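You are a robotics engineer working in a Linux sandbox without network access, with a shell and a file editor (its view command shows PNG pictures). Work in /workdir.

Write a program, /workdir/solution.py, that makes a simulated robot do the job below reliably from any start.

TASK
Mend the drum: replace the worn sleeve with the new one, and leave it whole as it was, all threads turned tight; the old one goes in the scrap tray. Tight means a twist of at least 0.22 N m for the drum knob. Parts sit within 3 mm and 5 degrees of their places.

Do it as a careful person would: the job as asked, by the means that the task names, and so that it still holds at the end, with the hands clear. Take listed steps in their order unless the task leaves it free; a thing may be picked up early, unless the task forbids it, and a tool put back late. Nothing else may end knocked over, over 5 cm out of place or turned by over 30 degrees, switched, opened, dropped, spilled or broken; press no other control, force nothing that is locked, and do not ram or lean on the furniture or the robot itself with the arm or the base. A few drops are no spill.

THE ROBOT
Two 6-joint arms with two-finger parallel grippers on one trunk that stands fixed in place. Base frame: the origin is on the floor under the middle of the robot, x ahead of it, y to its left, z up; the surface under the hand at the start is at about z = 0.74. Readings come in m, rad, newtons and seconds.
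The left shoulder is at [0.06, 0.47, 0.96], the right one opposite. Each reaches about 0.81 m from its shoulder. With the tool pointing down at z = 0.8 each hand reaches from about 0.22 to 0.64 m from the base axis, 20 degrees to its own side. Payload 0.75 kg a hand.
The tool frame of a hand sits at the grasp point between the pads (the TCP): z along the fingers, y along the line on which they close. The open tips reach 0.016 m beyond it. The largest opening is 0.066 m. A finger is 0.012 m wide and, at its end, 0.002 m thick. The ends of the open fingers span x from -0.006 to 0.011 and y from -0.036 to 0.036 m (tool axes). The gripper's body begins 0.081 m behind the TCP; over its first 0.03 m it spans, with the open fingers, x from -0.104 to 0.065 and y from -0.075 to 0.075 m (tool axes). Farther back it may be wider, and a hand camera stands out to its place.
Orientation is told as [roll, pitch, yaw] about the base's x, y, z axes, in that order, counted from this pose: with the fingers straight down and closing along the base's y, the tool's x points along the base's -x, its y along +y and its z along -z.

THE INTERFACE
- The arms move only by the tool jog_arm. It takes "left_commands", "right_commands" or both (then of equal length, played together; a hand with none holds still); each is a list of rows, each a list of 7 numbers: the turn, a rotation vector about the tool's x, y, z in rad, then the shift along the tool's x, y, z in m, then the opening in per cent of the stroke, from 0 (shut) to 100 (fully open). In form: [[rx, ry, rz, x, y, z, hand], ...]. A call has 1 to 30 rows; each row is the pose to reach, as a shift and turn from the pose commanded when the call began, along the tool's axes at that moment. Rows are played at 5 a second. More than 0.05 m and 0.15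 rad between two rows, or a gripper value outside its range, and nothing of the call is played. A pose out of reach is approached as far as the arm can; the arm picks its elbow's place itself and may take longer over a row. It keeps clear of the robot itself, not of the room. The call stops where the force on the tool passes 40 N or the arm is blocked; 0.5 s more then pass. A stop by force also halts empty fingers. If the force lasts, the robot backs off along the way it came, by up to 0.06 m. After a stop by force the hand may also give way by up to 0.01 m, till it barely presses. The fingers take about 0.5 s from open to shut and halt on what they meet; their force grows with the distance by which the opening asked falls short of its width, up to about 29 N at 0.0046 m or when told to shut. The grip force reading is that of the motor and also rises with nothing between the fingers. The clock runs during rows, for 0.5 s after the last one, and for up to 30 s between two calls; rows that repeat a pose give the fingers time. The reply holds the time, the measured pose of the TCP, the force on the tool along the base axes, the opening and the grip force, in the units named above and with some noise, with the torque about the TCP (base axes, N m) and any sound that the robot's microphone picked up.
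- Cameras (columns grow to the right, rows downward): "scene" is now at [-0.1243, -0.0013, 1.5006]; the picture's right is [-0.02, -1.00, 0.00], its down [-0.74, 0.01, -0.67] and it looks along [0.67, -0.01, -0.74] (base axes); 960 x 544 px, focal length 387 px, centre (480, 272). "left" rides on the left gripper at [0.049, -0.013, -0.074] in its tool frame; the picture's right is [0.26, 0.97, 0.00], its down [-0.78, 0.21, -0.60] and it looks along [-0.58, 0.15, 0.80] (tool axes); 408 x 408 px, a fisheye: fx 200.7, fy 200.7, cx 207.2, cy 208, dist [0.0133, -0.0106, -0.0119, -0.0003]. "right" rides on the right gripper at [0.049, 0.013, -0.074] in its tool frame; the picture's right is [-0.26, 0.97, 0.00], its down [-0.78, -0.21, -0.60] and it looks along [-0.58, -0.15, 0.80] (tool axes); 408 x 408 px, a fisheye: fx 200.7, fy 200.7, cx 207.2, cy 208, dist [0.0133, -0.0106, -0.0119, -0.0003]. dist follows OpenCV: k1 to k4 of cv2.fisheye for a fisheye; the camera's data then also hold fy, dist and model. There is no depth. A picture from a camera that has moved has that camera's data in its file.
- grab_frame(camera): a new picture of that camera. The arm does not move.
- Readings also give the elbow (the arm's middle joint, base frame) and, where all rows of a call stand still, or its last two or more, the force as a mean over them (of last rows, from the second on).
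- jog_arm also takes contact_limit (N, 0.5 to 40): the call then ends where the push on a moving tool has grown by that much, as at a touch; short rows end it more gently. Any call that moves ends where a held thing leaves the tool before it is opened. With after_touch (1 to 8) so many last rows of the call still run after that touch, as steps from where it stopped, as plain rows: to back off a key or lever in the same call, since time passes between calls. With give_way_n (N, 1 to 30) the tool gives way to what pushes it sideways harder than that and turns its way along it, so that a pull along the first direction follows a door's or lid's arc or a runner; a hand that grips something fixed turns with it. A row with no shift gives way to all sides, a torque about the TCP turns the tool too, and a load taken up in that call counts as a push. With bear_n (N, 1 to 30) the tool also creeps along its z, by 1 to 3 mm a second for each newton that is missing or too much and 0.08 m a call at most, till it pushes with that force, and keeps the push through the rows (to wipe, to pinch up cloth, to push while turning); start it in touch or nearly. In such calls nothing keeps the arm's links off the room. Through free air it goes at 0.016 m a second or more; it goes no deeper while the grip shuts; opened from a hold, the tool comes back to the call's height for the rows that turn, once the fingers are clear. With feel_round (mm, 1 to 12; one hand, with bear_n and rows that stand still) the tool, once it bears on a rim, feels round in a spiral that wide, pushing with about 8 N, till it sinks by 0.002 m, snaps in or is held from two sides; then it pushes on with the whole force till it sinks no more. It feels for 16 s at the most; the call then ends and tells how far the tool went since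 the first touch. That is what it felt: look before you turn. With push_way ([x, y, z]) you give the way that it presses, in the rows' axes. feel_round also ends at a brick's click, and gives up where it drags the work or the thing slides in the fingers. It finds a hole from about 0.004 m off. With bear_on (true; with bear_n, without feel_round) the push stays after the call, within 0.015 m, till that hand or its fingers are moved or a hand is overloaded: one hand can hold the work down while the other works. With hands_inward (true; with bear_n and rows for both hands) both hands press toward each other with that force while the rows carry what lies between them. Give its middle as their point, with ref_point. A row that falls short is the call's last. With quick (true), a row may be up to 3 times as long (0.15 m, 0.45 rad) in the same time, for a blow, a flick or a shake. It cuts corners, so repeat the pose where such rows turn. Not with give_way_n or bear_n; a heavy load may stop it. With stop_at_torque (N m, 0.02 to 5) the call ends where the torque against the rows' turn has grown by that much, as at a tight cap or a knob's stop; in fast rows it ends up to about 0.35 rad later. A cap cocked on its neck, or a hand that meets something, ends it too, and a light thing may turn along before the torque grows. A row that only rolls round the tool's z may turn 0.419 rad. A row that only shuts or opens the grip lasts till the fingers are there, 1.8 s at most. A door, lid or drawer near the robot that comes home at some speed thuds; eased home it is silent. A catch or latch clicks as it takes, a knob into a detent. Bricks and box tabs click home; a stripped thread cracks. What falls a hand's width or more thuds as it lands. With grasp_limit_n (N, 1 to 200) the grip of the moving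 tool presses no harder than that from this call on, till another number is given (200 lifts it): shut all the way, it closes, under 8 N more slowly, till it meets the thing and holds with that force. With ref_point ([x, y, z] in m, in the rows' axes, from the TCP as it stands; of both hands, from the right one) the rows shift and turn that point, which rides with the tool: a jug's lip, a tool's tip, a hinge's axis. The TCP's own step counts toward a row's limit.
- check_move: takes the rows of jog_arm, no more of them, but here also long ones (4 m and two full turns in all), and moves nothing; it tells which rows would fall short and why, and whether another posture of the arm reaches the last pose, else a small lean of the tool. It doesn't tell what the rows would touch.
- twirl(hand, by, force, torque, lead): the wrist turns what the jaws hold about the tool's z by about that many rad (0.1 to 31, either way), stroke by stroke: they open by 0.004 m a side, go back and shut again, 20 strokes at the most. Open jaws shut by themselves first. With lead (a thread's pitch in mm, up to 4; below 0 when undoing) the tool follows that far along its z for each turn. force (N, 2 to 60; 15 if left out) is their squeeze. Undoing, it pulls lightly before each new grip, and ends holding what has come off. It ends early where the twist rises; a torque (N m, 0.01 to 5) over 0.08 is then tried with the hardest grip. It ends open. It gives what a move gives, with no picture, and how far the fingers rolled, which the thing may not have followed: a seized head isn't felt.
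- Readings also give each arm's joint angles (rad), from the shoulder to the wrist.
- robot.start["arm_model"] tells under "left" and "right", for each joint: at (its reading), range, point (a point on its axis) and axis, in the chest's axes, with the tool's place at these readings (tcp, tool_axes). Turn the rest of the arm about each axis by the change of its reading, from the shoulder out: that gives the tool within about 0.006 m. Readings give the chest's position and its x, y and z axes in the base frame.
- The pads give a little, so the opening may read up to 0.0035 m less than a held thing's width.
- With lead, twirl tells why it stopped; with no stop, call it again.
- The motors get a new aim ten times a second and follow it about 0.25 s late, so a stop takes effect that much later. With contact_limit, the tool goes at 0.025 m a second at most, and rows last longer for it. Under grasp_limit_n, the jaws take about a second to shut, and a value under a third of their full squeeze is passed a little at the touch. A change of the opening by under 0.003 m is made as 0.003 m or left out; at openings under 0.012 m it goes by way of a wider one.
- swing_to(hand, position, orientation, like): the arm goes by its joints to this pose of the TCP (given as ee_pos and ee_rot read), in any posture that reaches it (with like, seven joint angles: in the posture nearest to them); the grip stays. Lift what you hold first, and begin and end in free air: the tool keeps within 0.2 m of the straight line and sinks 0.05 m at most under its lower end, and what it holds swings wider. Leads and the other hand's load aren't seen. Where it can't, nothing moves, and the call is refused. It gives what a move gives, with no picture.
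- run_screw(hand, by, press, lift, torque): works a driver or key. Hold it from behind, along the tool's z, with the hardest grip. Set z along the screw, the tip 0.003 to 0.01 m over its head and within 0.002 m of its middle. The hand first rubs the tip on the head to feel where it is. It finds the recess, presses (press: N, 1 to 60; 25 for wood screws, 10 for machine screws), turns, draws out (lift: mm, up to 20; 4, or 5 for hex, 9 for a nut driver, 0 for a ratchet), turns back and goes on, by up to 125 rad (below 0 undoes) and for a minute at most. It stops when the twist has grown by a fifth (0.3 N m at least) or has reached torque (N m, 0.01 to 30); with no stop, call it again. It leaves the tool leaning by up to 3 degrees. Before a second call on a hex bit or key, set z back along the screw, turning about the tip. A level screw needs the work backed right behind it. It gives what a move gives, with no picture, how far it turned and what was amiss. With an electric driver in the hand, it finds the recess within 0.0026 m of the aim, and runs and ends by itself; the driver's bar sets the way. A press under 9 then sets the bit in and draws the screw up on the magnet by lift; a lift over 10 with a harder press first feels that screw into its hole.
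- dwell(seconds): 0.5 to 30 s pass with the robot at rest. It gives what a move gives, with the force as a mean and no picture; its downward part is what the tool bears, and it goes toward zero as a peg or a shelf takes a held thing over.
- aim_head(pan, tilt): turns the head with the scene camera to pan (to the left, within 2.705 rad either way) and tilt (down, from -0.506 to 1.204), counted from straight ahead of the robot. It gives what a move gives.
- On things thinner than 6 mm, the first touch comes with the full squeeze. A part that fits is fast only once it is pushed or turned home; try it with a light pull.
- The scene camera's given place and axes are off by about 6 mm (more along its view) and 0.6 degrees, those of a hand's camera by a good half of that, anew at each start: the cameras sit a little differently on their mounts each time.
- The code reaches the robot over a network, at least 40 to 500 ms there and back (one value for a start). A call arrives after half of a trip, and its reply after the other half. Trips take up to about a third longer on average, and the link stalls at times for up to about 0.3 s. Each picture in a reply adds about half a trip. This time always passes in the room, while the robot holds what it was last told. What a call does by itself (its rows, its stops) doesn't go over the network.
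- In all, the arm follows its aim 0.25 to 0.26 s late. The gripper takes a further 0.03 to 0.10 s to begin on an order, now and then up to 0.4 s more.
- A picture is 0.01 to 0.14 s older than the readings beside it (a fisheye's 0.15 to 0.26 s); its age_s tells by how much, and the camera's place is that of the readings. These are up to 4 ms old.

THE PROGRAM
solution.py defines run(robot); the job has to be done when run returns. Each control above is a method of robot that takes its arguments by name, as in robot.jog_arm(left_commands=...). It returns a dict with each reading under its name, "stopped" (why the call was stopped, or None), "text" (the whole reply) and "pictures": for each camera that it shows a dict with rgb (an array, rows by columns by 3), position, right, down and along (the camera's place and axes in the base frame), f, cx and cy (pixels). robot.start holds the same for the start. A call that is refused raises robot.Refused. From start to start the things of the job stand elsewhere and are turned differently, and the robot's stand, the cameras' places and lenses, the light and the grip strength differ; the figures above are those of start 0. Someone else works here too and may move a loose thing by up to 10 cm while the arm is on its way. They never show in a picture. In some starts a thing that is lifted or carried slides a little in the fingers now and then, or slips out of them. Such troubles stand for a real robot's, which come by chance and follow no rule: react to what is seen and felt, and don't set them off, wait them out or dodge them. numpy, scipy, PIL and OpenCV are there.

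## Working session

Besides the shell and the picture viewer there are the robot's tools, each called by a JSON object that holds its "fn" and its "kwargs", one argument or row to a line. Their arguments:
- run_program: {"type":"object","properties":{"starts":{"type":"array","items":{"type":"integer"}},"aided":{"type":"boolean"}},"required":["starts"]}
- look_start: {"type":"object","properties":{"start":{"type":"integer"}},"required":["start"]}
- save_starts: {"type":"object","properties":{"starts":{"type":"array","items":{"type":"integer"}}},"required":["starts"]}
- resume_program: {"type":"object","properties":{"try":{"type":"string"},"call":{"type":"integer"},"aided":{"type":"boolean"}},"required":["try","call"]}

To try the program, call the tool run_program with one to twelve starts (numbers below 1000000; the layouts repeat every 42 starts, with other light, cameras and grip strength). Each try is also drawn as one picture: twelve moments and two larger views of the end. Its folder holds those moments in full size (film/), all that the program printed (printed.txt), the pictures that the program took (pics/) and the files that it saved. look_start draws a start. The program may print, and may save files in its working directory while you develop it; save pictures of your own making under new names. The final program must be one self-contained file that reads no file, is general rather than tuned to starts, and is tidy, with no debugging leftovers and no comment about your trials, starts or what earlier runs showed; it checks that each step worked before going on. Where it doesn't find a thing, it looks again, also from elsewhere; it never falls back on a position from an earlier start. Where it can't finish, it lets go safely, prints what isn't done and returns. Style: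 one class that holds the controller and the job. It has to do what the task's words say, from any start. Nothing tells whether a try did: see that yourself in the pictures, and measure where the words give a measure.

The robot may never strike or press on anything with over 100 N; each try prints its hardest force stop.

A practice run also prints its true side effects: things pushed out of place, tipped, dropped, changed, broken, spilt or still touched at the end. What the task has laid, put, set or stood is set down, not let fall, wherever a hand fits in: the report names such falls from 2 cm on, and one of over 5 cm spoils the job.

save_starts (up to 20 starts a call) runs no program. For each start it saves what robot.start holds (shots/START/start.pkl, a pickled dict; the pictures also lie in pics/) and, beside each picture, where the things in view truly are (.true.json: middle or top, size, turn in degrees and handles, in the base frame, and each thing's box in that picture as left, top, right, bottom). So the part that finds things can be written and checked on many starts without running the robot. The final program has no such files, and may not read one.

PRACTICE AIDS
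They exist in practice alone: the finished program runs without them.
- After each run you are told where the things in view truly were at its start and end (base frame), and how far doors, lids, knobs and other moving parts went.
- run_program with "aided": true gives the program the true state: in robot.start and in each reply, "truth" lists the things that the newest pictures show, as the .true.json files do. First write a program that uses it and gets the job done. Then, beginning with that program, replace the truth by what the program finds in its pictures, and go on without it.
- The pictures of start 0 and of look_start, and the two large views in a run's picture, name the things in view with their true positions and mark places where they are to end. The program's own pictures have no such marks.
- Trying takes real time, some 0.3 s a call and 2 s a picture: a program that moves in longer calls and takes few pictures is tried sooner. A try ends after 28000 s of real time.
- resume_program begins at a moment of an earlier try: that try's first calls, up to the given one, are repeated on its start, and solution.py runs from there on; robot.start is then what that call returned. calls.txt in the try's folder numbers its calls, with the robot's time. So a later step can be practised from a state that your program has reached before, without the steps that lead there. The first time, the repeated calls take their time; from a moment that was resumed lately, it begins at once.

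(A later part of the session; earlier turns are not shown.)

```bash
cd /workdir && cat src/1_kin.py src/2_motion.py; cat src/9_dev.py; cat /tmp/sm.py
```

```text
    # ------------------------------------------------------------------ the arms' model

    def make_arm(self, name):
        model = self.robot.start["arm_model"][name]
        chest = np.array(self.robot.start["chest position"])
        points, tcp = np.array(model["point"])[JOINTS] + chest, np.array(model["tcp"]) + chest
        spread = np.r_[[0.012] * 3, 0.005, 0.005, 0.02, [0.02] * 3, [0.05] * 3, 0.03, 0.03, 0.005, 0.005]
        bones = size(points[2] - points[1]), size(points[4] - points[2])
        return Bag(name=name, at=np.array(model["at"])[JOINTS], limits=np.array(model["range"])[JOINTS],
                   points=points, axes=unit(np.array(model["axis"])[JOINTS]), tcp=tcp,
                   tool=turn(turn_of(np.array(model["tool_axes"]).T)), hand=size(tcp - points[4]),
                   bones=bones, bias=np.zeros(len(spread)), doubt=np.diag(spread ** 2), play=np.zeros(6),
                   opening=100.0, load=None, parked=False)

    @staticmethod
    def forward(arm, q):
        """The tool's place and axes, the Jacobian and the joints' places."""
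        R, t, axes, points = np.eye(3), np.zeros(3), [], []
        for Q, axis, point in zip(turn(arm.axes * (q - arm.at)[:, None]), arm.axes, arm.points):
            axes.append(R @ axis)
            points.append(R @ point + t)
            R, t = R @ Q, t + R @ (point - Q @ point)
        p = R @ arm.tcp + t
        return p, R @ arm.tool, np.c_[np.cross(axes, p - np.array(points)), axes].T, points

    def inverse(self, arm, p, R, q):
        for _ in range(40):
            p0, R0, J, _ = self.forward(arm, q)
            miss = np.r_[p - p0, turn_of(R @ R0.T)]
            if np.abs(miss).max() < 2e-5:
                break
            step = np.linalg.solve(J.T @ J + 1e-5 * np.eye(6), J.T @ miss)
            q = np.clip(q + step * min(1.0, 0.3 / np.abs(step).max()), *arm.limits.T)
        return q

    def levers(self, arm, q):
        """How far the hand's weight hangs out from the shoulder and from the elbow."""
        p, _, _, points = self.forward(arm, q)
        return size(((p + points[4]) / 2 - points[1:3]) * FLAT)

    @staticmethod
    def stand_basis(p):
        basis = np.eye(6)
        basis[:3, 3:] = np.cross(np.eye(3), p - [0.4, 0.1, MAT_Z]).T
        return basis

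    def error_basis(self, arm, q):
        """How offsets of the stand, the joints and the hand, and the arm's sag move the tool from where it is read."""
        p, R, J, _ = self.forward(arm, q)
        return np.c_[self.stand_basis(p), J, J[:, 1:3] * self.levers(arm, q), np.r_[np.zeros((3, 2)), R[:, :2]]]

    def slack(self, arm, q):
        """Middle and half width of the band in which friction lets each joint rest off its aim."""
        lever = self.levers(arm, q)[0]
        return (np.array([0, 0.051 * lever, 0.006, 0, 0.001, 0]),
                np.array([0.004, 0.045 * lever, 0.007, 0.003, 0.004, 0.003]))

    def pose(self, arm):
        """Where the tool truly is."""
        error = self.error_basis(arm, arm.q) @ arm.bias + arm.play
        return arm.read[0] + error[:3], turn(error[3:]) @ arm.read[1]

    def joints_for(self, arm, p, R, q):
        for _ in range(2):
            error = self.error_basis(arm, q) @ arm.bias + arm.play
            read = p - error[:3], turn(-error[3:]) @ R
            stretch = read[0] - arm.hand * read[1][:, 2] - arm.points[1]
            q = self.inverse(arm, read[0] - unit(stretch) * max(size(stretch) - sum(arm.bones) + 0.002, 0), read[1], q)
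        return q

    def overreach(self, arm, p, R):
        """By how much a pose lies beyond easy reach. In a nearly straight arm, friction reads as a large force."""
        shoulder = arm.points[1] + self.stand_basis(arm.points[1])[:3] @ arm.bias[:6]
        return size(p - arm.hand * R[:, 2] - shoulder) - sum(arm.bones) + 0.033

    @staticmethod
    def wrist_bend(arm, p, R):
        """The angle by which the tool hangs down from the forearm. A nearly straight wrist can't be steered."""
        way, (upper, fore) = p - arm.hand * R[:, 2] - arm.points[1], arm.bones
        dip = np.arccos(np.clip((way @ way + fore ** 2 - upper ** 2) / (2 * size(way) * fore), -1, 1))
        axis = unit(np.cross(UP, way))
        forearm = turn(dip * axis) @ unit(way)
        return np.arccos(forearm @ R[:, 2]) * np.sign(np.cross(forearm, R[:, 2]) @ axis)

    def take(self, reply):
        for arm in self.arms:
            arm.read = (np.array(reply[arm.name + "_ee_pos"]),
                        Rotation.from_euler("xyz", reply[arm.name + "_ee_rot"]).as_matrix() @ DOWN)
            q = np.array(reply[arm.name + "_joint angles"])[JOINTS]
            arm.q = np.clip(self.inverse(arm, *arm.read, q), q - 0.003, q + 0.003)
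            arm.width = reply[arm.name + "_width"]
            arm.push = reply[arm.name + "_wrist_force"][2]  #DEV
            arm.twist = -arm.read[1][:, 2] @ reply[arm.name + "_torque"]

    # ------------------------------------------------------------------ motion

    def play(self, arm, rows, aims, **options):
        """Play rows, which stand for these joint aims; False if they were stopped."""
        rows = [[*map(float, row), arm.opening] for row in rows]
        try:
            reply = self.robot.jog_arm(**{arm.name + "_commands": rows}, **options)
        except self.robot.Refused as refusal:
            raise LookupError(f"a move was refused: {refusal}") from None
        self.take(reply)
        if not reply["stopped"]:
            arm.aim = aims[-1]
        elif "measured" in reply["stopped"]:
            arm.aim = arm.q
        else:
            way = np.vstack([np.linspace(a, b, 100) for a, b in zip([arm.aim, *aims], aims)])
            arm.aim = way[size(way + self.slack(arm, arm.q)[0] - arm.q).argmin()]
        if np.abs(arm.aim - arm.q).max() > 0.15:
            self.note("RESYNC", arm.aim - arm.q)  #DEV
            arm.aim = arm.q - self.slack(arm, arm.q)[0]
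        self.heard(arm, reply)  #DEV
        if arm.load and ("left the tool" in (reply["stopped"] or "") or arm.width < arm.load.width - 0.012):
            thing, arm.load = arm.load, None
            thing.p, thing.place = self.pose(arm)[0], "lost"
            raise LookupError(f"the {thing.name} slipped out of the fingers")
        return not reply["stopped"]

    def send(self, arm, aims, **options):
        p0, R0 = self.forward(arm, arm.aim)[:2]
        poses = [self.forward(arm, aim)[:2] for aim in aims]
        return self.play(arm, [np.r_[turn_of(R0.T @ R), R0.T @ (p - p0)] for p, R in poses], aims, **options)

    def follow(self, arm, poses, free=True, **options):
        """Go through true poses. Each joint is aimed ahead by its sag and its friction."""
        q = arm.q
        lead = arm.aim + self.slack(arm, q)[0] - q
        aims, run = [arm.aim], np.zeros(6)
        for p, R in poses:
            last, q = q, self.joints_for(arm, p, R, q)
            sag, band = self.slack(arm, q)
            run = np.where(run * (q - last) >= 0, run, 0) + q - last
            wanted = np.where(np.abs(run) > 0.001, np.sign(run) * band, np.clip(lead, -band, band))
            lead = lead + np.clip(wanted - lead, -0.03, 0.03)
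            if np.abs(wanted - lead).max() > 1e-6:
                aims.append(last + lead - sag)
                lead = lead + np.clip(wanted - lead, -0.03, 0.03)
            (p0, R0), (p1, R1) = (self.forward(arm, aim)[:2] for aim in (aims[-1], q + lead - sag))
            count = int(max(size(p1 - p0) / 0.048, size(turn_of(R1 @ R0.T)) / 0.145)) + 1
            aims += list(np.linspace(aims[-1], q + lead - sag, count + 1)[1:])
        for first in range(1, len(aims), 24):
            if not self.send(arm, aims[first:first + 24], **options):
                return False
        if free:
            arm.aim = np.where(np.abs(run) > 0.001, (arm.aim + arm.q + lead - sag) / 2, arm.aim)
        return True

    @staticmethod
    def line(start, end, step):
        shift, spin = end[0] - start[0], turn_of(end[1] @ start[1].T)
        count = int(max(size(shift) / step, size(spin) / 0.09)) + 1
        return [(start[0] + shift * k, turn(spin * k) @ start[1]) for k in np.arange(1, count + 1) / count]

    def move(self, arm, p, R, step=0.01, **options):
        return self.follow(arm, self.line(self.pose(arm), (p, R), step), **options)

    def nudge(self, arm, rise):
        """Pull up or press down from where the tool is; returns how far it rose."""
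        p, R = self.pose(arm)
        self.move(arm, p + UP * rise, R, step=0.004, free=False)
        return self.pose(arm)[0][2] - p[2]

    def relax(self, arm):
        """Stop pushing: aim at where the joints are."""
        self.send(arm, [arm.q - self.slack(arm, arm.q)[0]])

    def settle(self, arm, p, R, within=0.001):
        """Friction ends each move a little off: repeat it till one ends near enough, asking less as the tries go on."""
        for ease in 1 + (np.arange(10) / 6) ** 2:
            p0, R0 = self.pose(arm)
            if max(apart(p0, p) / within, abs(p0[2] - p[2]) / 0.0015, size(turn_of(R @ R0.T)) / 0.02) < ease:
                return
            self.move(arm, p, R)
        if size(self.pose(arm)[0] - p) > 0.006:
            raise LookupError("the hand did not get to its place")

    def travel(self, arm, p, R):
        """Go to a pose, or as near as the arm reaches, passing over everything on the mat."""
        self.make_way(arm)
        arm.parked = False
        self.fly(arm, p, R)

    def fly(self, arm, p, R):
        def in_reach(p, R):
            while self.overreach(arm, p, R) > 0:
                p = p - 0.002 * unit((p - arm.points[1]) * FLAT)
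            return p, R

        for _ in range(3):
            p0, R0 = self.pose(arm)
            stops = [(p, R)]
            if apart(in_reach(p, R)[0], p0) > 0.025 or size(turn_of(R @ R0.T)) > 0.4:
                a, b = (np.maximum(end, [-1, -1, TRAVEL_Z]) for end in (p0, p))
                roll = (self.roll_of(arm, p0, R0) + self.roll_of(arm, p, R)) / 2
                halfway = self.attitude(arm, (a + b) / 2, roll, (lean_of(R0[2]) + lean_of(R[2])) / 2)
                stops = [(a, R0), ((a + b) / 2, halfway), (b, R), (p, R)]
            poses = [(p0, R0)]
            for stop in stops:
                poses += self.line(poses[-1], in_reach(*stop), 0.025)
            if self.follow(arm, poses[1:]) and size(self.pose(arm)[0] - poses[-1][0]) < 0.03:
                return
            self.note("REFLY", self.pose(arm)[0] - poses[-1][0])  #DEV
        raise RuntimeError(f"the {arm.name} arm is blocked")

    def make_way(self, but=None):
        """Park the arms at the sides."""
        for arm in self.arms:
            if arm is not but and not arm.parked:
                p = arm.points[1] + [0.27, 0, 0.12]
                self.fly(arm, p, self.attitude(arm, p))
                arm.parked = True

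    def grip(self, arm, width, **options):
        arm.opening = float(np.clip(100 * width / STROKE, 0, 100))
        self.play(arm, [np.zeros(6)], [arm.aim], **options)

    def release(self, arm, width=STROKE):
        arm.load = None
        self.grip(arm, width)

    @staticmethod
    def attitude(arm, p, roll=0.0, lean=0.0):
        """The tool pointing down at p, rolled from the way out from the shoulder and leaning away from its camera."""
        x, y, _ = p - arm.points[1]
        return turn(UP * (np.arctan2(y, x) + roll)) @ turn([0, -lean, 0]) @ DOWN

    def roll_of(self, arm, p, R):
        x, y, _ = R[:, 1] @ self.attitude(arm, p)
        return np.arctan2(x, y)



import pickle, traceback
np.set_printoptions(suppress=True, linewidth=200, precision=3)
NAMES={'post':'drum setting post','scrap tray':'scrap tray','knob':'drum knob','flange':'thick alloy flange','blue sleeve':'blue fine sleeve','worn sleeve':'worn sleeve','new sleeve':'new sleeve'}
CAP=1500
class Spy:
    def __init__(s,robot): s.r=robot; s.start=robot.start; s.Refused=robot.Refused; s.T={}; s.n=0; s.t=0; s.pics=0; s.eat(robot.start)
    def eat(s,r):
        for t in r.get('truth',[]):
            if 'centre' in t: s.T[t['name']]=t
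        s.t=r.get('time',s.t); s.last=r
    def __getattr__(s,k):
        def f(**a):
            s.n+=1
            if s.n>CAP: raise Exception('call cap')
            r=getattr(s.r,k)(**a); s.eat(r); return r
        return f
class Dev(DrumMender):
    def __init__(s,robot): s.out=open('notes.txt','w'); s.log=[]; s.plays=open('plays.txt','w'); super().__init__(Spy(robot))
    def note(s,*a): print(f'{s.robot.n} t{s.robot.t:.0f}',*a,file=s.out,flush=True)
    def snap(s,camera):
        if len(s.log)>2: s.log[-3][1].rgb=None
        v=super().snap(camera); v.k=len(s.log); s.log.append((s.robot.last['pictures'][camera],v,dict(s.robot.T))); v.state=next(((a.name,a.q,a.read,a.width) for a in s.arms if a.name==camera),None); return v
    def tr(s,c):
        m=s.robot.T.get('sanding drum parts board')
        return s.mat.p+s.mat.R@turn(-UP*np.radians(m['yaw']+90))@(np.array(c)-np.r_[m['centre'][:2],MAT_Z]) if m else np.array(c)
    def seen(s,v,th,fit):
        t=s.robot.T.get(NAMES[th.name]); o=[]
        if t: o=['true',t['centre'],t.get('yaw'),t.get('tilt')]
        if th.place=='hand': o+=['held',(th.held[0]*1e3).round(1),np.degrees(th.held[1][:2,2]).round(1)]
        s.note(f'  pic{v.k} m{v.fit.quality:.2f}',th.name,(fit.p*1e3).round(1),f'q{fit.quality:.2f}',*o)
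    def heard(s,arm,r):
        extra=[l for l in r['text'].split('\n') if l and not l.startswith(('left','right','chest','head','time','stops so'))]
        if extra: s.note('HEARD',extra,r[arm.name+'_wrist_force'])
    def say(s,arm,tag):
        p,R=s.pose(arm); o=[]
        if arm.load: o=['load-post',((p+R@arm.load.held[0]-s.post.p*FLAT)*1e3).round(1)]
        s.note(tag,(p*1e3).round(1),np.degrees(R[:2,2]).round(1),f'roll {s.roll_of(arm,p,R):.3f} w',arm.width,'Fz',arm.push,'Tz',round(arm.twist,2),*o)
    def play(s,arm,rows,aims,**o):
        a0=arm.aim.copy()
        try: return super().play(arm,rows,aims,**o)
        finally: print(s.robot.n,f't{s.robot.t:.1f}',arm.name[0],len(rows),'row',(np.array(rows[-1])*1e3).round(),'a0',(a0*1e3).round(),'aim',(aims[-1]*1e3).round(),'aim-q',((aims[-1]-arm.q)*1e3).round(),'p',(s.pose(arm)[0]*1e3).round(1),'w',arm.width,'F',s.robot.last[arm.name+'_wrist_force'],s.robot.last['stopped'] or '',file=s.plays,flush=True)
    def settle(s,arm,p,R,within=0.001):
        print('settle',(p*1e3).round(1),file=s.plays); super().settle(arm,p,R,within)
    def trouble(s):
        import sys; e=sys.exc_info(); w=[f.name for f in traceback.extract_tb(e[2])]; s.note('TROUBLE',repr(e[1]),w); s.where(*NAMES)
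    def where(s,*names):
        if not s.robot.T: return
        s.robot.grab_frame(camera='scene'); T=s.robot.T
        s.note('TRUTH',*[f"{n} {T[NAMES[n]]['centre']} {T[NAMES[n]].get('yaw')} {T[NAMES[n]].get('tilt')};" for n in names if NAMES[n] in T])
def run(robot):
    s=Dev(robot)
    try: s.mend()
    except Exception: s.note(traceback.format_exc()); print(traceback.format_exc()[-300:])
    pickle.dump(dict(mat=(s.mat.p,s.mat.R),log=[dict(pic=p,p=v.p,R=v.R,T=T,mat_colour=v.mat_colour,arm=v.state) for p,v,T in s.log]),open('log.pkl','wb'))
import re,glob,sys
for f in sorted(glob.glob('runs/%s_*/notes.txt'%sys.argv[1])):
    t=open(f).read()
    lag=[float(a)-float(b) for a,b in re.findall(r'screw (\S+) due (\S+)',t)]
    print(f[5:-10],'lag %.1f'%max(lag or [0]),'crack',min(map(float,re.findall(r'crack.*Tz (\S+)',t) or [0])),'pull',re.findall(r'pull (\S+ \S+)',t),'wind',[' '.join('%.0f'%(100*float(x)) for x in w.split()[1:]) for w in re.findall(r'wind \[([^\]]*)',t)],'work',t.count(' work '))
    for l in t.split('\n'):
        if re.search('RESYNC|REFLY|TROUBLE|passed its|left the tool|heard',l): print('    ',l[:170])
```

```bash
cd /workdir && cat src/3_vision.py
```

```text
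    # ------------------------------------------------------------------ pictures

    def snap(self, camera):
        """Take a picture after a pause: it is older than its readings, and must not show the last move."""
        self.take(self.robot.dwell(seconds=0.5))
        pic = self.robot.grab_frame(camera=camera)["pictures"][camera]
        return Bag(rgb=cv2.GaussianBlur(np.float32(pic["rgb"]) / 255, (0, 0), 0.6), p=np.array(pic["position"]),
                   R=turn(turn_of(np.array([pic["right"], pic["down"], pic["along"]]).T)),
                   f=pic["f"], centre=np.array([pic["cx"], pic["cy"]]), mat_colour=np.zeros(3, np.float32),
                   dist=np.r_[pic["dist"][::-1], 1] if "dist" in pic else None, fingers=[])

    @staticmethod
    def project(view, points, eye=None):
        p, R = eye or (view.p, view.R)
        x, y, z = np.moveaxis((points - p) @ R, -1, 0)
        if view.dist is None:
            scale = view.f / np.maximum(z, 1e-3)
        else:
            r = np.hypot(x, y) + 1e-12
            angle = np.arctan2(r, z)
            scale = view.f * angle * np.polyval(view.dist, np.minimum(angle, 1.25) ** 2) / r
        return np.stack([x * scale, y * scale], -1) + view.centre

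    @staticmethod
    def sample(view, uv):
        sheet = np.resize(np.float32(uv), (uv.size // 2000 + 1, 1000, 2))
        rgb = cv2.remap(view.rgb, sheet, None, cv2.INTER_LINEAR)
        return rgb.reshape(-1, 3)[:uv.size // 2].reshape(*uv.shape[:-1], 3)

    @staticmethod
    def colours(view, rgb):
        colours = np.log(rgb + 0.02) @ np.float32([[1, 0, 0], [-1, -1, 1], [0, 1, 0]]) - view.mat_colour
        return np.where((rgb.max(-1, keepdims=True) > 0.96) & (rgb.min(-1, keepdims=True) > 0.72), GLARE, colours)

    def colours_at(self, view, points):
        return self.colours(view, self.sample(view, self.project(view, points)))

    @staticmethod
    def is_green(colours):
        red, blue, light = np.moveaxis(colours, -1, 0)
        return (red + blue < -0.11) & (red < 0.12) & (blue < 0.12) & (light + red < -0.04) & (light > -2)

    @staticmethod
    def is_rim(inside, outside):
        return (likeness(TINTS["mat"], inside) > 0.4) & (outside[..., 2] > inside[..., 2] + 0.2)

    def match(self, view, points, tint):
        return likeness(TINTS[tint], self.colours_at(view, points)).mean(-1)

    def fit(self, view, edges, eye_for, spread, reaches, weigh, start=0.0):
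        """Lay edges on the picture. eye_for(x) is the camera's pose in their frame, spread the doubt about x.

        Each round seeks, up to its reach in pixels, the steps in colour that weigh(inside, outside) favours.
        """
        prior = np.linalg.inv(spread) if np.ndim(spread) == 2 else np.diag(np.asarray(spread) ** -2.0)
        x, each = np.zeros(len(prior)) + start, np.arange(len(edges.points))
        for reach in reaches:
            eye = eye_for(x)
            uv, ahead, beyond = (self.project(view, edges.points + 1e-4 * way, eye)
                                 for way in (0, edges.along, edges.wall + edges.face))
            normals = unit(ahead - uv) @ [[0, 1], [-1, 0]]
            normals *= np.sign((normals * (beyond - uv)).sum(1))[:, None]
            sight = eye[0] - edges.points
            shown = (edges.wall * sight).sum(1) * (edges.face * sight).sum(1) <= 0
            shown &= unit(-sight) @ eye[1][:, 2] > 0.5

            t = np.arange(-reach - 2.5, reach + 2.51, 0.5)
            strip = self.sample(view, uv[:, None] + t[:, None] * normals[:, None])
            jump, colours = size(strip[:, 6:-4] - strip[:, 4:-6]), self.colours(view, strip)
            peak = np.pad((jump[:, 1:-1] >= jump[:, :-2]) & (jump[:, 1:-1] >= jump[:, 2:]), ((0, 0), (1, 1)))
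            score = jump * peak * weigh(colours[:, :-10], colours[:, 10:])
            best = np.clip(score.argmax(1), 1, jump.shape[1] - 2)
            a, b, c = (jump[each, best + k] for k in (-1, 0, 1))
            found = shown & (score[each, best] > 0.008)
            offsets = np.where(found, t[best + 5] + 0.25 * (a - c) / np.minimum(a - 2 * b + c, -1e-6), 0)

            J = np.array([((self.project(view, edges.points, eye_for(x + nudge)) - uv) * normals).sum(1)
                          for nudge in np.eye(len(x)) * 1e-5]).T / 1e-5
            step = np.zeros(len(x))
            for scale in np.maximum(reach * np.array([0.6, 0.4, 0.25, 0.15, 0.15]), 0.4):
                weight = found / (1 + ((J @ step - offsets) / scale) ** 2) / 0.7 ** 2
                info = J.T @ (J * weight[:, None]) + prior
                step = np.linalg.solve(info, J.T @ (weight * offsets) - prior @ x)
            x = x + step
        good = found & (np.abs(J @ step - offsets) < 1.0)
        self.last_fit = Bag(uv=uv[shown], hit=(uv + offsets[:, None] * normals)[good])  #DEV
        return Bag(x=x, doubt=np.linalg.inv(info), count=good.sum(),
                   quality=good.sum() / max(shown.sum(), 0.3 * len(shown)))

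    def calibrate_mount(self, arm):
        """Find how the camera sits on the hand from the outline of the open fingers."""
        view = self.snap(arm.name)
        p, R = arm.read[1].T @ (view.p - arm.read[0]), arm.read[1].T @ view.R
        finger = np.array([[13.8, 13.4, -10], [8.5, 2.3, 16], [8.4, 0, 16], [-1, 0, 16], [-17.7, 4.6, -30]]) / 1000
        stretches = (0, np.linspace(0, 0.85, 14)), (2, np.linspace(0.25, 0.75, 5)), (3, np.linspace(0.08, 1, 16))
        points, along = [], []
        for side in (-1, 1):
            corners = (finger + [0, arm.width / 2, 0]) * [1, side, 1]
            for k, shares in stretches:
                points += [corners[k] + share * (corners[k + 1] - corners[k]) for share in shares]
                along += [side * unit(corners[k + 1] - corners[k])] * len(shares)
        points, along = np.array(points), np.array(along)
        edges = Bag(points=points, along=along, wall=unit(np.cross(along, p - points)), face=0 * along)

        def eye_for(x):
            return p + x[:3], turn(x[3:]) @ R

        def is_finger(inside, outside):
            return (inside[..., 2] < np.minimum(-0.65, outside[..., 2] - 0.15)) * (1 - 0.8 * self.is_green(inside))

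        result = self.fit(view, edges, eye_for, [0.003] * 3 + [0.006] * 3, (18, 14, 10, 7, 4, 3), is_finger)
        arm.mount = eye_for(result.x)
        self.note("mount", result.x * 1e3, result.quality)  #DEV
        return result.quality > 0.7

    def learn_mat_colour(self, view, spots):
        """Take the mat's colour in this picture from the green ones of these spots; False if they are too few."""
        colours = self.colours_at(view, spots)
        green = self.is_green(colours)
        if green.sum() < 12:
            return False
        view.mat_colour = np.median(colours[green], 0)
        return True

    def fit_mat(self, view, camera_for, spread):
        """Correct the camera's pose, camera_for(x), by the mat's rim where no thing and not the stand hides it."""
        def eye_for(x):
            p, R = camera_for(x)
            return (p - self.mat.p) @ self.mat.R, self.mat.R.T @ R

        def rim_share(x):
            view.p, view.R = camera_for(x)
            return self.is_rim(self.colours_at(view, inner), self.colours_at(view, outer)).mean()

        def fit_from(start):
            p = camera_for(start)[0]
            sight = unit(border - p)
            clear = np.all([size(np.cross(sight, thing.p - p)) > thing.radius + 0.02 for thing in self.things], 0)
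            clear &= border[:, 0] + np.minimum(sight[:, 0] / sight[:, 2], 0) * (STAND_Z - MAT_Z) > STAND_X + 0.02
            return self.fit(view, self.mat.edges, eye_for, spread, (10, 6, 4, 3),
                            lambda inside, outside: clear[:, None] & self.is_rim(inside, outside), start)

        inner, border, outer = (self.mat.p + (self.mat.edges.points + shift * self.mat.edges.wall) @ self.mat.R.T
                                for shift in (-0.012, 0, 0.012))
        starts = [np.zeros(6)]
        view.p, view.R = camera_for(starts[0])
        spots = grid(np.linspace(-0.9, 0.9, 14), np.linspace(-0.9, 0.9, 28)) * MAT_HALF
        if not self.learn_mat_colour(view, self.mat.p + spots @ self.mat.R[:, :2].T):
            raise LookupError("the mat is out of sight")
        if np.diag(spread)[3:].max() > 0.015 ** 2:
            starts = sorted(grid(*[[0]] * 3, *[np.linspace(-0.125, 0.125, 11)] * 3), key=rim_share)[-10:]
        result = max(map(fit_from, starts), key=lambda result: result.count)
        view.p, view.R = camera_for(result.x)
        view.fit = result  #DEV
        return result

    def look(self, arm):
        """A picture from the hand. What the mat's rim tells of the hand's true pose goes into the arm's model."""
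        view = self.snap(arm.name)
        basis = self.error_basis(arm, arm.q)
        expected = basis @ arm.bias
        spread = basis @ arm.doubt @ basis.T + np.diag(np.r_[[0.0007] * 3, [0.003] * 3] ** 2)

        def camera_for(x):
            R = turn((expected + x)[3:]) @ arm.read[1]
            return arm.read[0] + (expected + x)[:3] + R @ arm.mount[0], R @ arm.mount[1]

        result = self.fit_mat(view, camera_for, spread)
        gain = arm.doubt @ basis.T @ np.linalg.inv(spread)
        arm.bias = arm.bias + gain @ result.x
        arm.doubt = arm.doubt - gain @ (spread - result.doubt) @ gain.T
        arm.play = expected + result.x - basis @ arm.bias
        p, R = self.pose(arm)
        view.arm = arm
        view.fingers = [(p + R @ [0, side * (arm.width / 2 + 0.7 * radius), z], radius)
                        for side in (-1, 1) for z, radius in FINGER]
        return view

    def plumb(self, arm):
        """The knob sits right over the post's foot: a lean just seen between them is an error of the arm's model."""
        basis = self.error_basis(arm, arm.q)
        miss = (arm.play[3:] + np.cross(unit(self.knob.p - self.post.p), UP))[:2]
        tilt = basis[3:5]
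        gain = arm.doubt @ tilt.T @ np.linalg.inv(tilt @ arm.doubt @ tilt.T + 0.005 ** 2 * np.eye(2))
        arm.bias, arm.doubt = arm.bias + gain @ miss, arm.doubt - gain @ tilt @ arm.doubt
        arm.play = arm.play - basis @ gain @ miss

    def survey(self):
        """A picture from the head."""
        view = self.snap("scene")
        p, R = view.p, view.R
        self.fit_mat(view, lambda x: (p + x[:3], turn(x[3:]) @ R), np.diag(np.repeat([0.008, 0.012], 3) ** 2))
        return view

    def find_mat(self, pan, tilt):
        """Lay the mat where it covers the most green and the least of the light table, and check it by its rim."""
        def best_place(yaw):
            turned = spots @ turn(UP * yaw).T
            colours = self.colours_at(view, turned.reshape(len(ys), len(xs), 3))
            merits = np.where(colours[..., 2] > 0.25, -1, likeness(TINTS["mat"], colours))
            merits = cv2.blur(merits, np.int32(2 * MAT_HALF / step))
            return Bag(merit=merits.max(), p=turned[merits.argmax()], R=turn(UP * yaw))

        self.take(self.robot.aim_head(pan=pan, tilt=tilt))
        view, step = self.snap("scene"), 0.005
        if not self.learn_mat_colour(view, grid(np.arange(0.2, 0.6, 0.01), np.arange(-0.4, 0.5, 0.01), [MAT_Z])):
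            return False
        xs, ys = np.arange(-0.1, 0.9, step), np.arange(-0.9, 0.9, step)
        spots = grid(xs, ys, [MAT_Z])
        best = max(map(best_place, np.arange(-0.5, 0.5, 0.02)), key=lambda place: place.merit)
        fit = self.refine(view, self.mat, best.p, best.R, [0.02, 0.02, 0, 0, 0, 0.05], weigh=self.is_rim)
        self.mat.p, self.mat.R = fit.p, fit.R
        self.note("mat", best.merit, fit.quality)  #DEV
        return best.merit > 0.5 and fit.quality > 0.25

    def resting(self, thing, spots):
        """Where the thing's middle is if it rests at these spots."""
        ground = np.where(margin(self.mat, MAT_HALF, spots) > 0, MAT_Z, TABLE_Z)
        if thing.seat:
            off = apart(spots, self.post.p)
            ground = np.select([off < 0.025, off < self.post.radius, margin(self.tray, TRAY_HALF, spots) > 0],
                               MAT_Z + np.array([thing.entry - thing.half, self.post.half, TRAY_FLOOR]), ground)
        return spots * FLAT + np.multiply.outer(ground + thing.half, UP)

    def search(self, view, thing, spots, R):
        """How well the picture suits the thing at each of these spots: its colours there, and others around it."""
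        middles, patches = spots[:, None], thing.patches
        if thing.name == "post":
            patches = patches + [(points + UP * (part.seat - thing.half), tint)
                                 for part in self.things if part.place == "post" for points, tint in part.patches]
        scores = [self.match(view, middles + points @ R.T, tint) for points, tint in patches]
        if thing.name == "post":
            scores = [scores[0]] + [np.max(scores[1:], 0)] * 2
        sight = unit(middles - view.p)
        across = unit(np.cross(sight, view.R[:, 0]))
        halo = ring(np.hypot(thing.radius, thing.lies[0]["half"]) + 0.007, 0, 16)
        halo = middles + halo[:, :1] * across + halo[:, 1:2] * np.cross(sight, across)
        score = np.exp(np.log(np.add(scores, 0.05)).mean(0)) * (1 - 0.8 * self.match(view, halo, patches[0][1]))
        if thing.name in ("knob", "flange"):
            lookalikes = [(self.on_post(height), 0.02) for height in (0.01, 0.035, 0.06, 0.09, 0.115)]
            lookalikes += [(self.tray.p, 0.06)] + view.fingers * (thing.name == "knob")
            score *= 1 - 0.5 * np.any([size(np.cross(sight[:, 0], p - view.p)) < reach for p, reach in lookalikes], 0)
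        elif thing.name == "scrap tray":
            score *= apart(spots, self.post.p) > 0.09
        return score * np.clip(1 + 20 * margin(self.mat, MAT_HALF, spots), 0.8 if thing.seat else 0.2, 1)

    def refine(self, view, thing, p, R, spread, reaches=(8, 4, 2.5), weigh=None):
        """Fit the thing's edges near a pose; spread is the doubt about its shift and turn."""
        def eye_for(x):
            axes = turn(x[3:]) @ R
            return (view.p - p - x[:3]) @ axes, axes.T @ view.R

        def by_tint(inside, outside):
            tint = thing.edges.tint[:, None]
            return (likeness(tint, inside) > 0.25) * (1.2 - likeness(tint, outside))

        spread = np.maximum(np.multiply(spread, [1] * 5 + [thing.period > 0]), 1e-5)
        result = self.fit(view, thing.edges, eye_for, spread, reaches, weigh or by_tint)
        return Bag(p=p + result.x[:3], R=turn(result.x[3:]) @ R, quality=result.quality, lie={})

    def candidates(self, view, thing, spots, spread):
        """Fits of the thing, lying as it does, from the best of these spots and of its turns."""
        turns, spots = turns_of(thing), self.resting(thing, spots)
        scores = np.array([self.search(view, thing, spots, R) for R in turns])
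        for _ in range(3 + len(turns)):
            k, spot = np.unravel_index(scores.argmax(), scores.shape)
            if scores[k, spot] < 0.2:
                return
            scores[k, size(spots - spots[spot]) < thing.radius] = 0
            fit = self.refine(view, thing, spots[spot], turns[k], spread)
            fit.score = self.search(view, thing, fit.p[None], fit.R)[0]
            sight = view.p - fit.p
            fit.p = fit.p + sight / sight[2] * max(spots[spot, 2] - 0.002 - fit.p[2], 0)
            if min(fit.quality, fit.score) > 0.2 and abs(np.arccos(np.clip(fit.R[2, 2], -1, 1)) - thing.tilt) < 0.38:
                yield fit

    def detect(self, view, thing, around, span):
        """The best fit of the thing within span of a place, or None. A part that has fallen may lie in any way."""
        step, fallen = min(thing.radius / 6, 0.005), bool(thing.seat) and thing.place in ("lost", "astray")
        ticks = np.arange(-int(span / step), int(span / step) + 1) * step
        spots = self.resting(thing, around + grid(ticks, ticks, [0]))
        rough = self.match(view, spots[:, None] + ring(0.7 * thing.radius, 0, 10), thing.patches[0][1])
        spots = spots[np.argsort(rough + 0.3 * (margin(self.mat, MAT_HALF, spots) > -0.03) * (rough > 0.2))[-3000:]]
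        spread = [step, step, 0.003, 0.06 * fallen, 0.06 * fallen, 0.15]
        fits = [Bag(**dict(vars(fit), lie=lie)) for lie in thing.lies[:None if fallen else 1]
                for fit in self.candidates(view, Bag(**dict(vars(thing), **lie)), spots, spread)]
        self.all_fits = fits  #DEV
        return max(fits, key=lambda fit: fit.quality + fit.score + 0.1 * (fit.lie["tilt"] == thing.tilt), default=None)
```

```bash
cd /workdir && cat src/4_plan.py; df -h /workdir; ./build.sh
```

```text
    # ------------------------------------------------------------------ keeping track of the things

    def on_post(self, height):
        return self.post.p + UP * (height - self.post.half)

    def height(self, p):
        return (p - self.on_post(0))[2]

    def record(self, thing, fit):
        if thing is self.post:
            for part in self.things:
                if part.place == "post":
                    part.p = fit.p + UP * (self.height(part.p) - thing.half)
        vars(thing).update(fit.lie, p=fit.p, R=fit.R)

    def best_fit(self, view, thing, poses, spread):
        fits = [self.refine(view, thing, p, R, spread, (12, 8, 4, 2.5)) for p, R in poses]
        return max(fits, key=lambda fit: fit.quality)

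    def locate(self, view, thing):
        """Bring the place of a thing up to date; it may have been moved."""
        if thing.place == "post":
            self.locate(view, self.post)
            if thing is not self.knob:
                return
            fit = self.best_fit(view, thing, [(thing.p, R) for R in turns_of(thing)], [0.003] * 3 + [0, 0, 0.15])
        else:
            fit = self.refine(view, thing, self.resting(thing, thing.p), thing.R, [0.004, 0.004, 0.002, 0, 0, 0.1])
            if thing is not self.post or fit.quality < 0.55:
                fit = self.detect(view, thing, thing.p, 0.13) or fit
        self.seen(view, thing, fit)  #DEV
        if fit.quality < (0.25 if thing.place == "astray" else 0.4):
            thing.place = "lost"
            raise LookupError(f"the {thing.name} is not where it was")
        self.record(thing, fit)
        if thing.place == "tray" and margin(self.tray, TRAY_HALF, thing.p) < 0.018:
            thing.place = "astray"
        if thing.place == "post" and fit.quality > 0.7 and self.height(thing.p) < thing.rest - 0.002:
            self.plumb(view.arm)

    def glance(self):
        """Note with the head's camera what plainly stands elsewhere on the mat."""
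        view = self.survey()
        for thing in self.things:
            if thing.place == "mat" and self.search(view, thing, thing.p[None], thing.R)[0] < 0.45:
                fit = self.detect(view, thing, thing.p, 0.13)
                if fit and min(fit.quality, fit.score) > 0.55:
                    self.record(thing, fit)
                    self.seen(view, thing, fit)  #DEV

    def look_at(self, p):
        """A slanting view of a place from the nearer hand."""
        arm = self.nearer_arm(p)
        stand = p * FLAT - 0.1 * unit((p - arm.points[1]) * FLAT) + UP * TRAVEL_Z
        self.travel(arm, stand, self.attitude(arm, stand))
        return self.look(arm)

    def find_on_post(self, thing):
        """Look whether the part is round the core or the spindle, and how high."""
        view = self.look_at(self.post.p)
        self.locate(view, self.post)
        poses = [(self.on_post(z), R) for z in np.arange(thing.seat, thing.entry, 0.008) for R in turns_of(thing)]
        fit = self.best_fit(view, thing, poses, [0.001, 0.001, 0.005, 0, 0, 0.15])
        self.seen(view, thing, fit); self.note("ONPOST", thing.name, self.height(fit.p) - thing.rest, apart(fit.p, self.post.p), fit.quality)  #DEV
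        height = self.height(fit.p)
        if fit.quality > (0.45 if thing is self.knob else 0.25) and height > thing.seat - 0.005:
            thing.p = self.on_post(height if thing is self.knob or height > thing.rest + 0.007 else thing.rest)
            thing.R, thing.place = fit.R, "post"
        return thing.place == "post"

    def find(self, thing):
        """Seek a lost thing: on the post, where the head's camera suggests, where it was, and all over the mat."""
        vars(thing).update(thing.lies[0])
        if thing.seat and apart(thing.p, self.post.p) < 0.08 and self.find_on_post(thing):
            return
        self.make_way()
        hint = self.detect(self.survey(), thing, self.mat.p, 0.45)
        sweep = self.mat.p + grid([-0.06, 0.14], [-0.28, 0, 0.28], [0]) @ self.mat.R.T
        best, merit = None, 1.05
        for p in [(hint or thing).p, thing.p, *sweep[np.argsort(size(sweep - thing.p))]]:
            if merit < 1.25 and margin(self.mat, MAT_HALF, p) > -0.15:
                view = self.look_at(p)
                fit = self.detect(view, thing, p, 0.15)
                if fit: self.seen(view, thing, fit); self.note("FIND", p, fit.score, fit.lie["tilt"])  #DEV
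                if fit and fit.score > 0.5 and fit.score + fit.quality > merit:
                    best, merit = fit, fit.score + fit.quality
        if not best:
            raise RuntimeError(f"the {thing.name} is nowhere to be seen")
        self.record(thing, best)
        thing.place = "astray" if thing.seat else "mat"

    def gauge(self, arm, view):
        """Measure how the held part sits in the fingers; it may have slid down."""
        thing, (p, R) = arm.load, self.pose(arm)
        poses = [(p + R @ thing.held[0] - UP * slide, R @ thing.held[1]) for slide in (0, 0.006, 0.012)]
        fit = self.best_fit(view, thing, poses, [0.004] * 3 + [0.04] * 3)
        if fit.quality > 0.45:
            thing.held = R.T @ (fit.p - p), R.T @ fit.R
        thing.p = p + R @ thing.held[0]
        self.seen(view, thing, fit)  #DEV

    # ------------------------------------------------------------------ planning

    def nearer_arm(self, p):
        return min(self.arms, key=lambda arm: size(arm.points[1] - p) - 0.03 * (arm is self.fitter))

    @staticmethod
    def grasp_point(thing, p, R):
        pad = np.array([0.0 if thing.period else 0.002, 0, 0.01])
        return p + UP * (thing.pinch + 0.006 * size(R[:2, 2])) - R @ pad

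    def room_for(self, points, but, at_post=False):
        """The least gap between each of these points and the drum and the things but one."""
        gaps = [np.maximum(apart(points, self.post.p) - radius, points[:, 2] - top)
                for radius, top in ((0.028, SPINDLE_Z - 0.013), (0.012, SPINDLE_Z)) if not at_post]
        for thing in self.things:
            if thing.place not in ("post", "hand") and thing is not but:
                aside = apart(points, thing.p) - thing.radius
                if thing is self.tray:
                    aside = np.abs(margin(thing, TRAY_HALF, points))
                gaps.append(np.maximum(aside, points[:, 2] - thing.p[2] - thing.half))
        return np.min(gaps, 0)

    @staticmethod
    def stand_gap(edge, p, R):
        """The room to spare at the robot's stand. The robot won't lower the fingers' rail over it at all."""
        x, _, z = (p + HAND @ R.T).T
        return min(np.maximum(x - edge - 0.012, z - STAND_Z - 0.006).min(), x[:len(RAIL)].min() - edge)

    def approach(self, arm, thing, p, lean, taking=False, least=-0.009):
        """Tool axes with which the arm can leave the thing at p or take it from there, or None.

        They have an easy margin of reach and of room if any have, and else the best there is, down to the least.
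        """
        at_post = apart(p, self.post.p) < 0.03
        lift = max(CLEAR_Z + thing.half - p[2], 0) if at_post else 0.045
        rolls, best = np.linspace(-2.55, 2.55, 35), None
        if taking and thing.period:
            facing = thing.R @ turn(UP * np.sign(lean * thing.tilt) * np.pi / 2)
            rolls = wrap(self.roll_of(arm, p, facing), thing.period) + np.arange(-2, 3) * thing.period
        q = self.joints_for(arm, p, self.attitude(arm, p, 0, lean), arm.q)
        edge = STAND_X + self.error_basis(arm, q)[0] @ arm.bias
        for roll in sorted(rolls[np.abs(rolls) < 2.7], key=abs):
            R = self.attitude(arm, p, roll, lean)
            tcp = self.grasp_point(thing, p, R)
            spare = min(-self.overreach(arm, tcp, R), -self.overreach(arm, tcp + UP * lift, R),
                        (self.wrist_bend(arm, tcp, R) - 0.25) / 10, self.stand_gap(edge, tcp, R),
                        self.room_for(tcp + HAND @ R.T, thing, at_post).min() - 0.006)
            if spare > EASY:
                return R
            if spare > least:
                best, least = R, spare + 0.0005
        return best

    def free_spot(self, thing, near, ways):
        """The nearest place on the mat with room for the thing that all these arms and leans serve, or None."""
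        spots = grid(*[np.arange(0.04 - half, half - 0.039, 0.02) for half in MAT_HALF], [thing.half + thing.tipped])
        spots = self.mat.p + spots @ self.mat.R.T
        room = np.min([self.room_for(spots, thing), apart(spots, self.post.p) - 0.075,
                       -margin(self.tray, TRAY_HALF, spots), spots[:, 0] - STAND_X - 0.01], 0)
        cramped = (20 * np.maximum(0.06 - room, 0) + 10 * np.maximum(STAND_X + 0.11 - spots[:, 0], 0)
                   + np.any([apart(spots, arm.points[1]) < 0.28 for arm, _ in ways], 0))
        for spot in spots[room > 0.042][np.argsort((apart(spots, near) + cramped)[room > 0.042])]:
            if (all(self.overreach(arm, spot, self.attitude(arm, spot, 0, max(lean, 0))) < -0.015 for arm, lean in ways)
                    and all(self.approach(arm, thing, spot, lean, least=EASY) is not None for arm, lean in ways)):
                return spot
        return None

    def target(self, thing, goal):
        return self.resting(thing, self.tray.p) if goal == "tray" else self.on_post(thing.seat)

    def ways(self, thing, p, leans, taking=False):
        """The arms and leans that serve for the thing at p, the best first. Only one arm works at the post."""
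        arms = sorted(self.arms, key=lambda arm: arm is not self.fitter)[:1 if apart(p, self.post.p) < 0.03 else 2]
        for least in (EASY, -0.001, -0.006):
            ways = [(arm, lean) for lean in leans for arm in arms
                    if self.approach(arm, thing, p, lean, taking, least) is not None]
            if ways:
                return ways
        raise RuntimeError(f"there is no way within reach for the {thing.name}")

    def plan(self, thing, goal):
        """The arm and lean for the thing's next trip, and the spot on the mat where that ends, if it does."""
        if thing.tilt:
            near = self.mat.p
            trips = [((arm, lean), [(arm, lean - np.sign(lean) * thing.righting)])
                     for arm, lean in self.ways(thing, thing.p, RIGHTING_LEANS, True)]
        else:
            near = self.post.p + [-0.03, 0.12 * np.sign(self.fitter.points[1][1]), 0]
            takers = self.ways(thing, thing.p, LEANS + BACK_LEANS, True)
            bringers = self.ways(thing, self.target(thing, goal), LEANS)
            bringers = [way for way in bringers if way[1] <= max(bringers[0][1], 0.5 if goal == "tray" else 0.35)]
            pairs = sorted(((a, b) for a in takers for b in bringers), key=lambda pair: abs(pair[0][1]) + pair[1][1])
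            for (arm, lean), (other, its_lean) in pairs:
                if goal != "mat" and arm is other and lean == its_lean:
                    return arm, lean, None
            trips = [(pair[0], pair) for pair in pairs]
        for taker, ways in trips:
            spot = self.free_spot(thing, near, ways)
            if spot is not None:
                return *taker, spot
        raise RuntimeError(f"there is no room to hand the {thing.name} on")

Filesystem      Size  Used Avail Use% Mounted on
/dev/vda        252G  5.6G   76G   7% /
1424 solution.py
```

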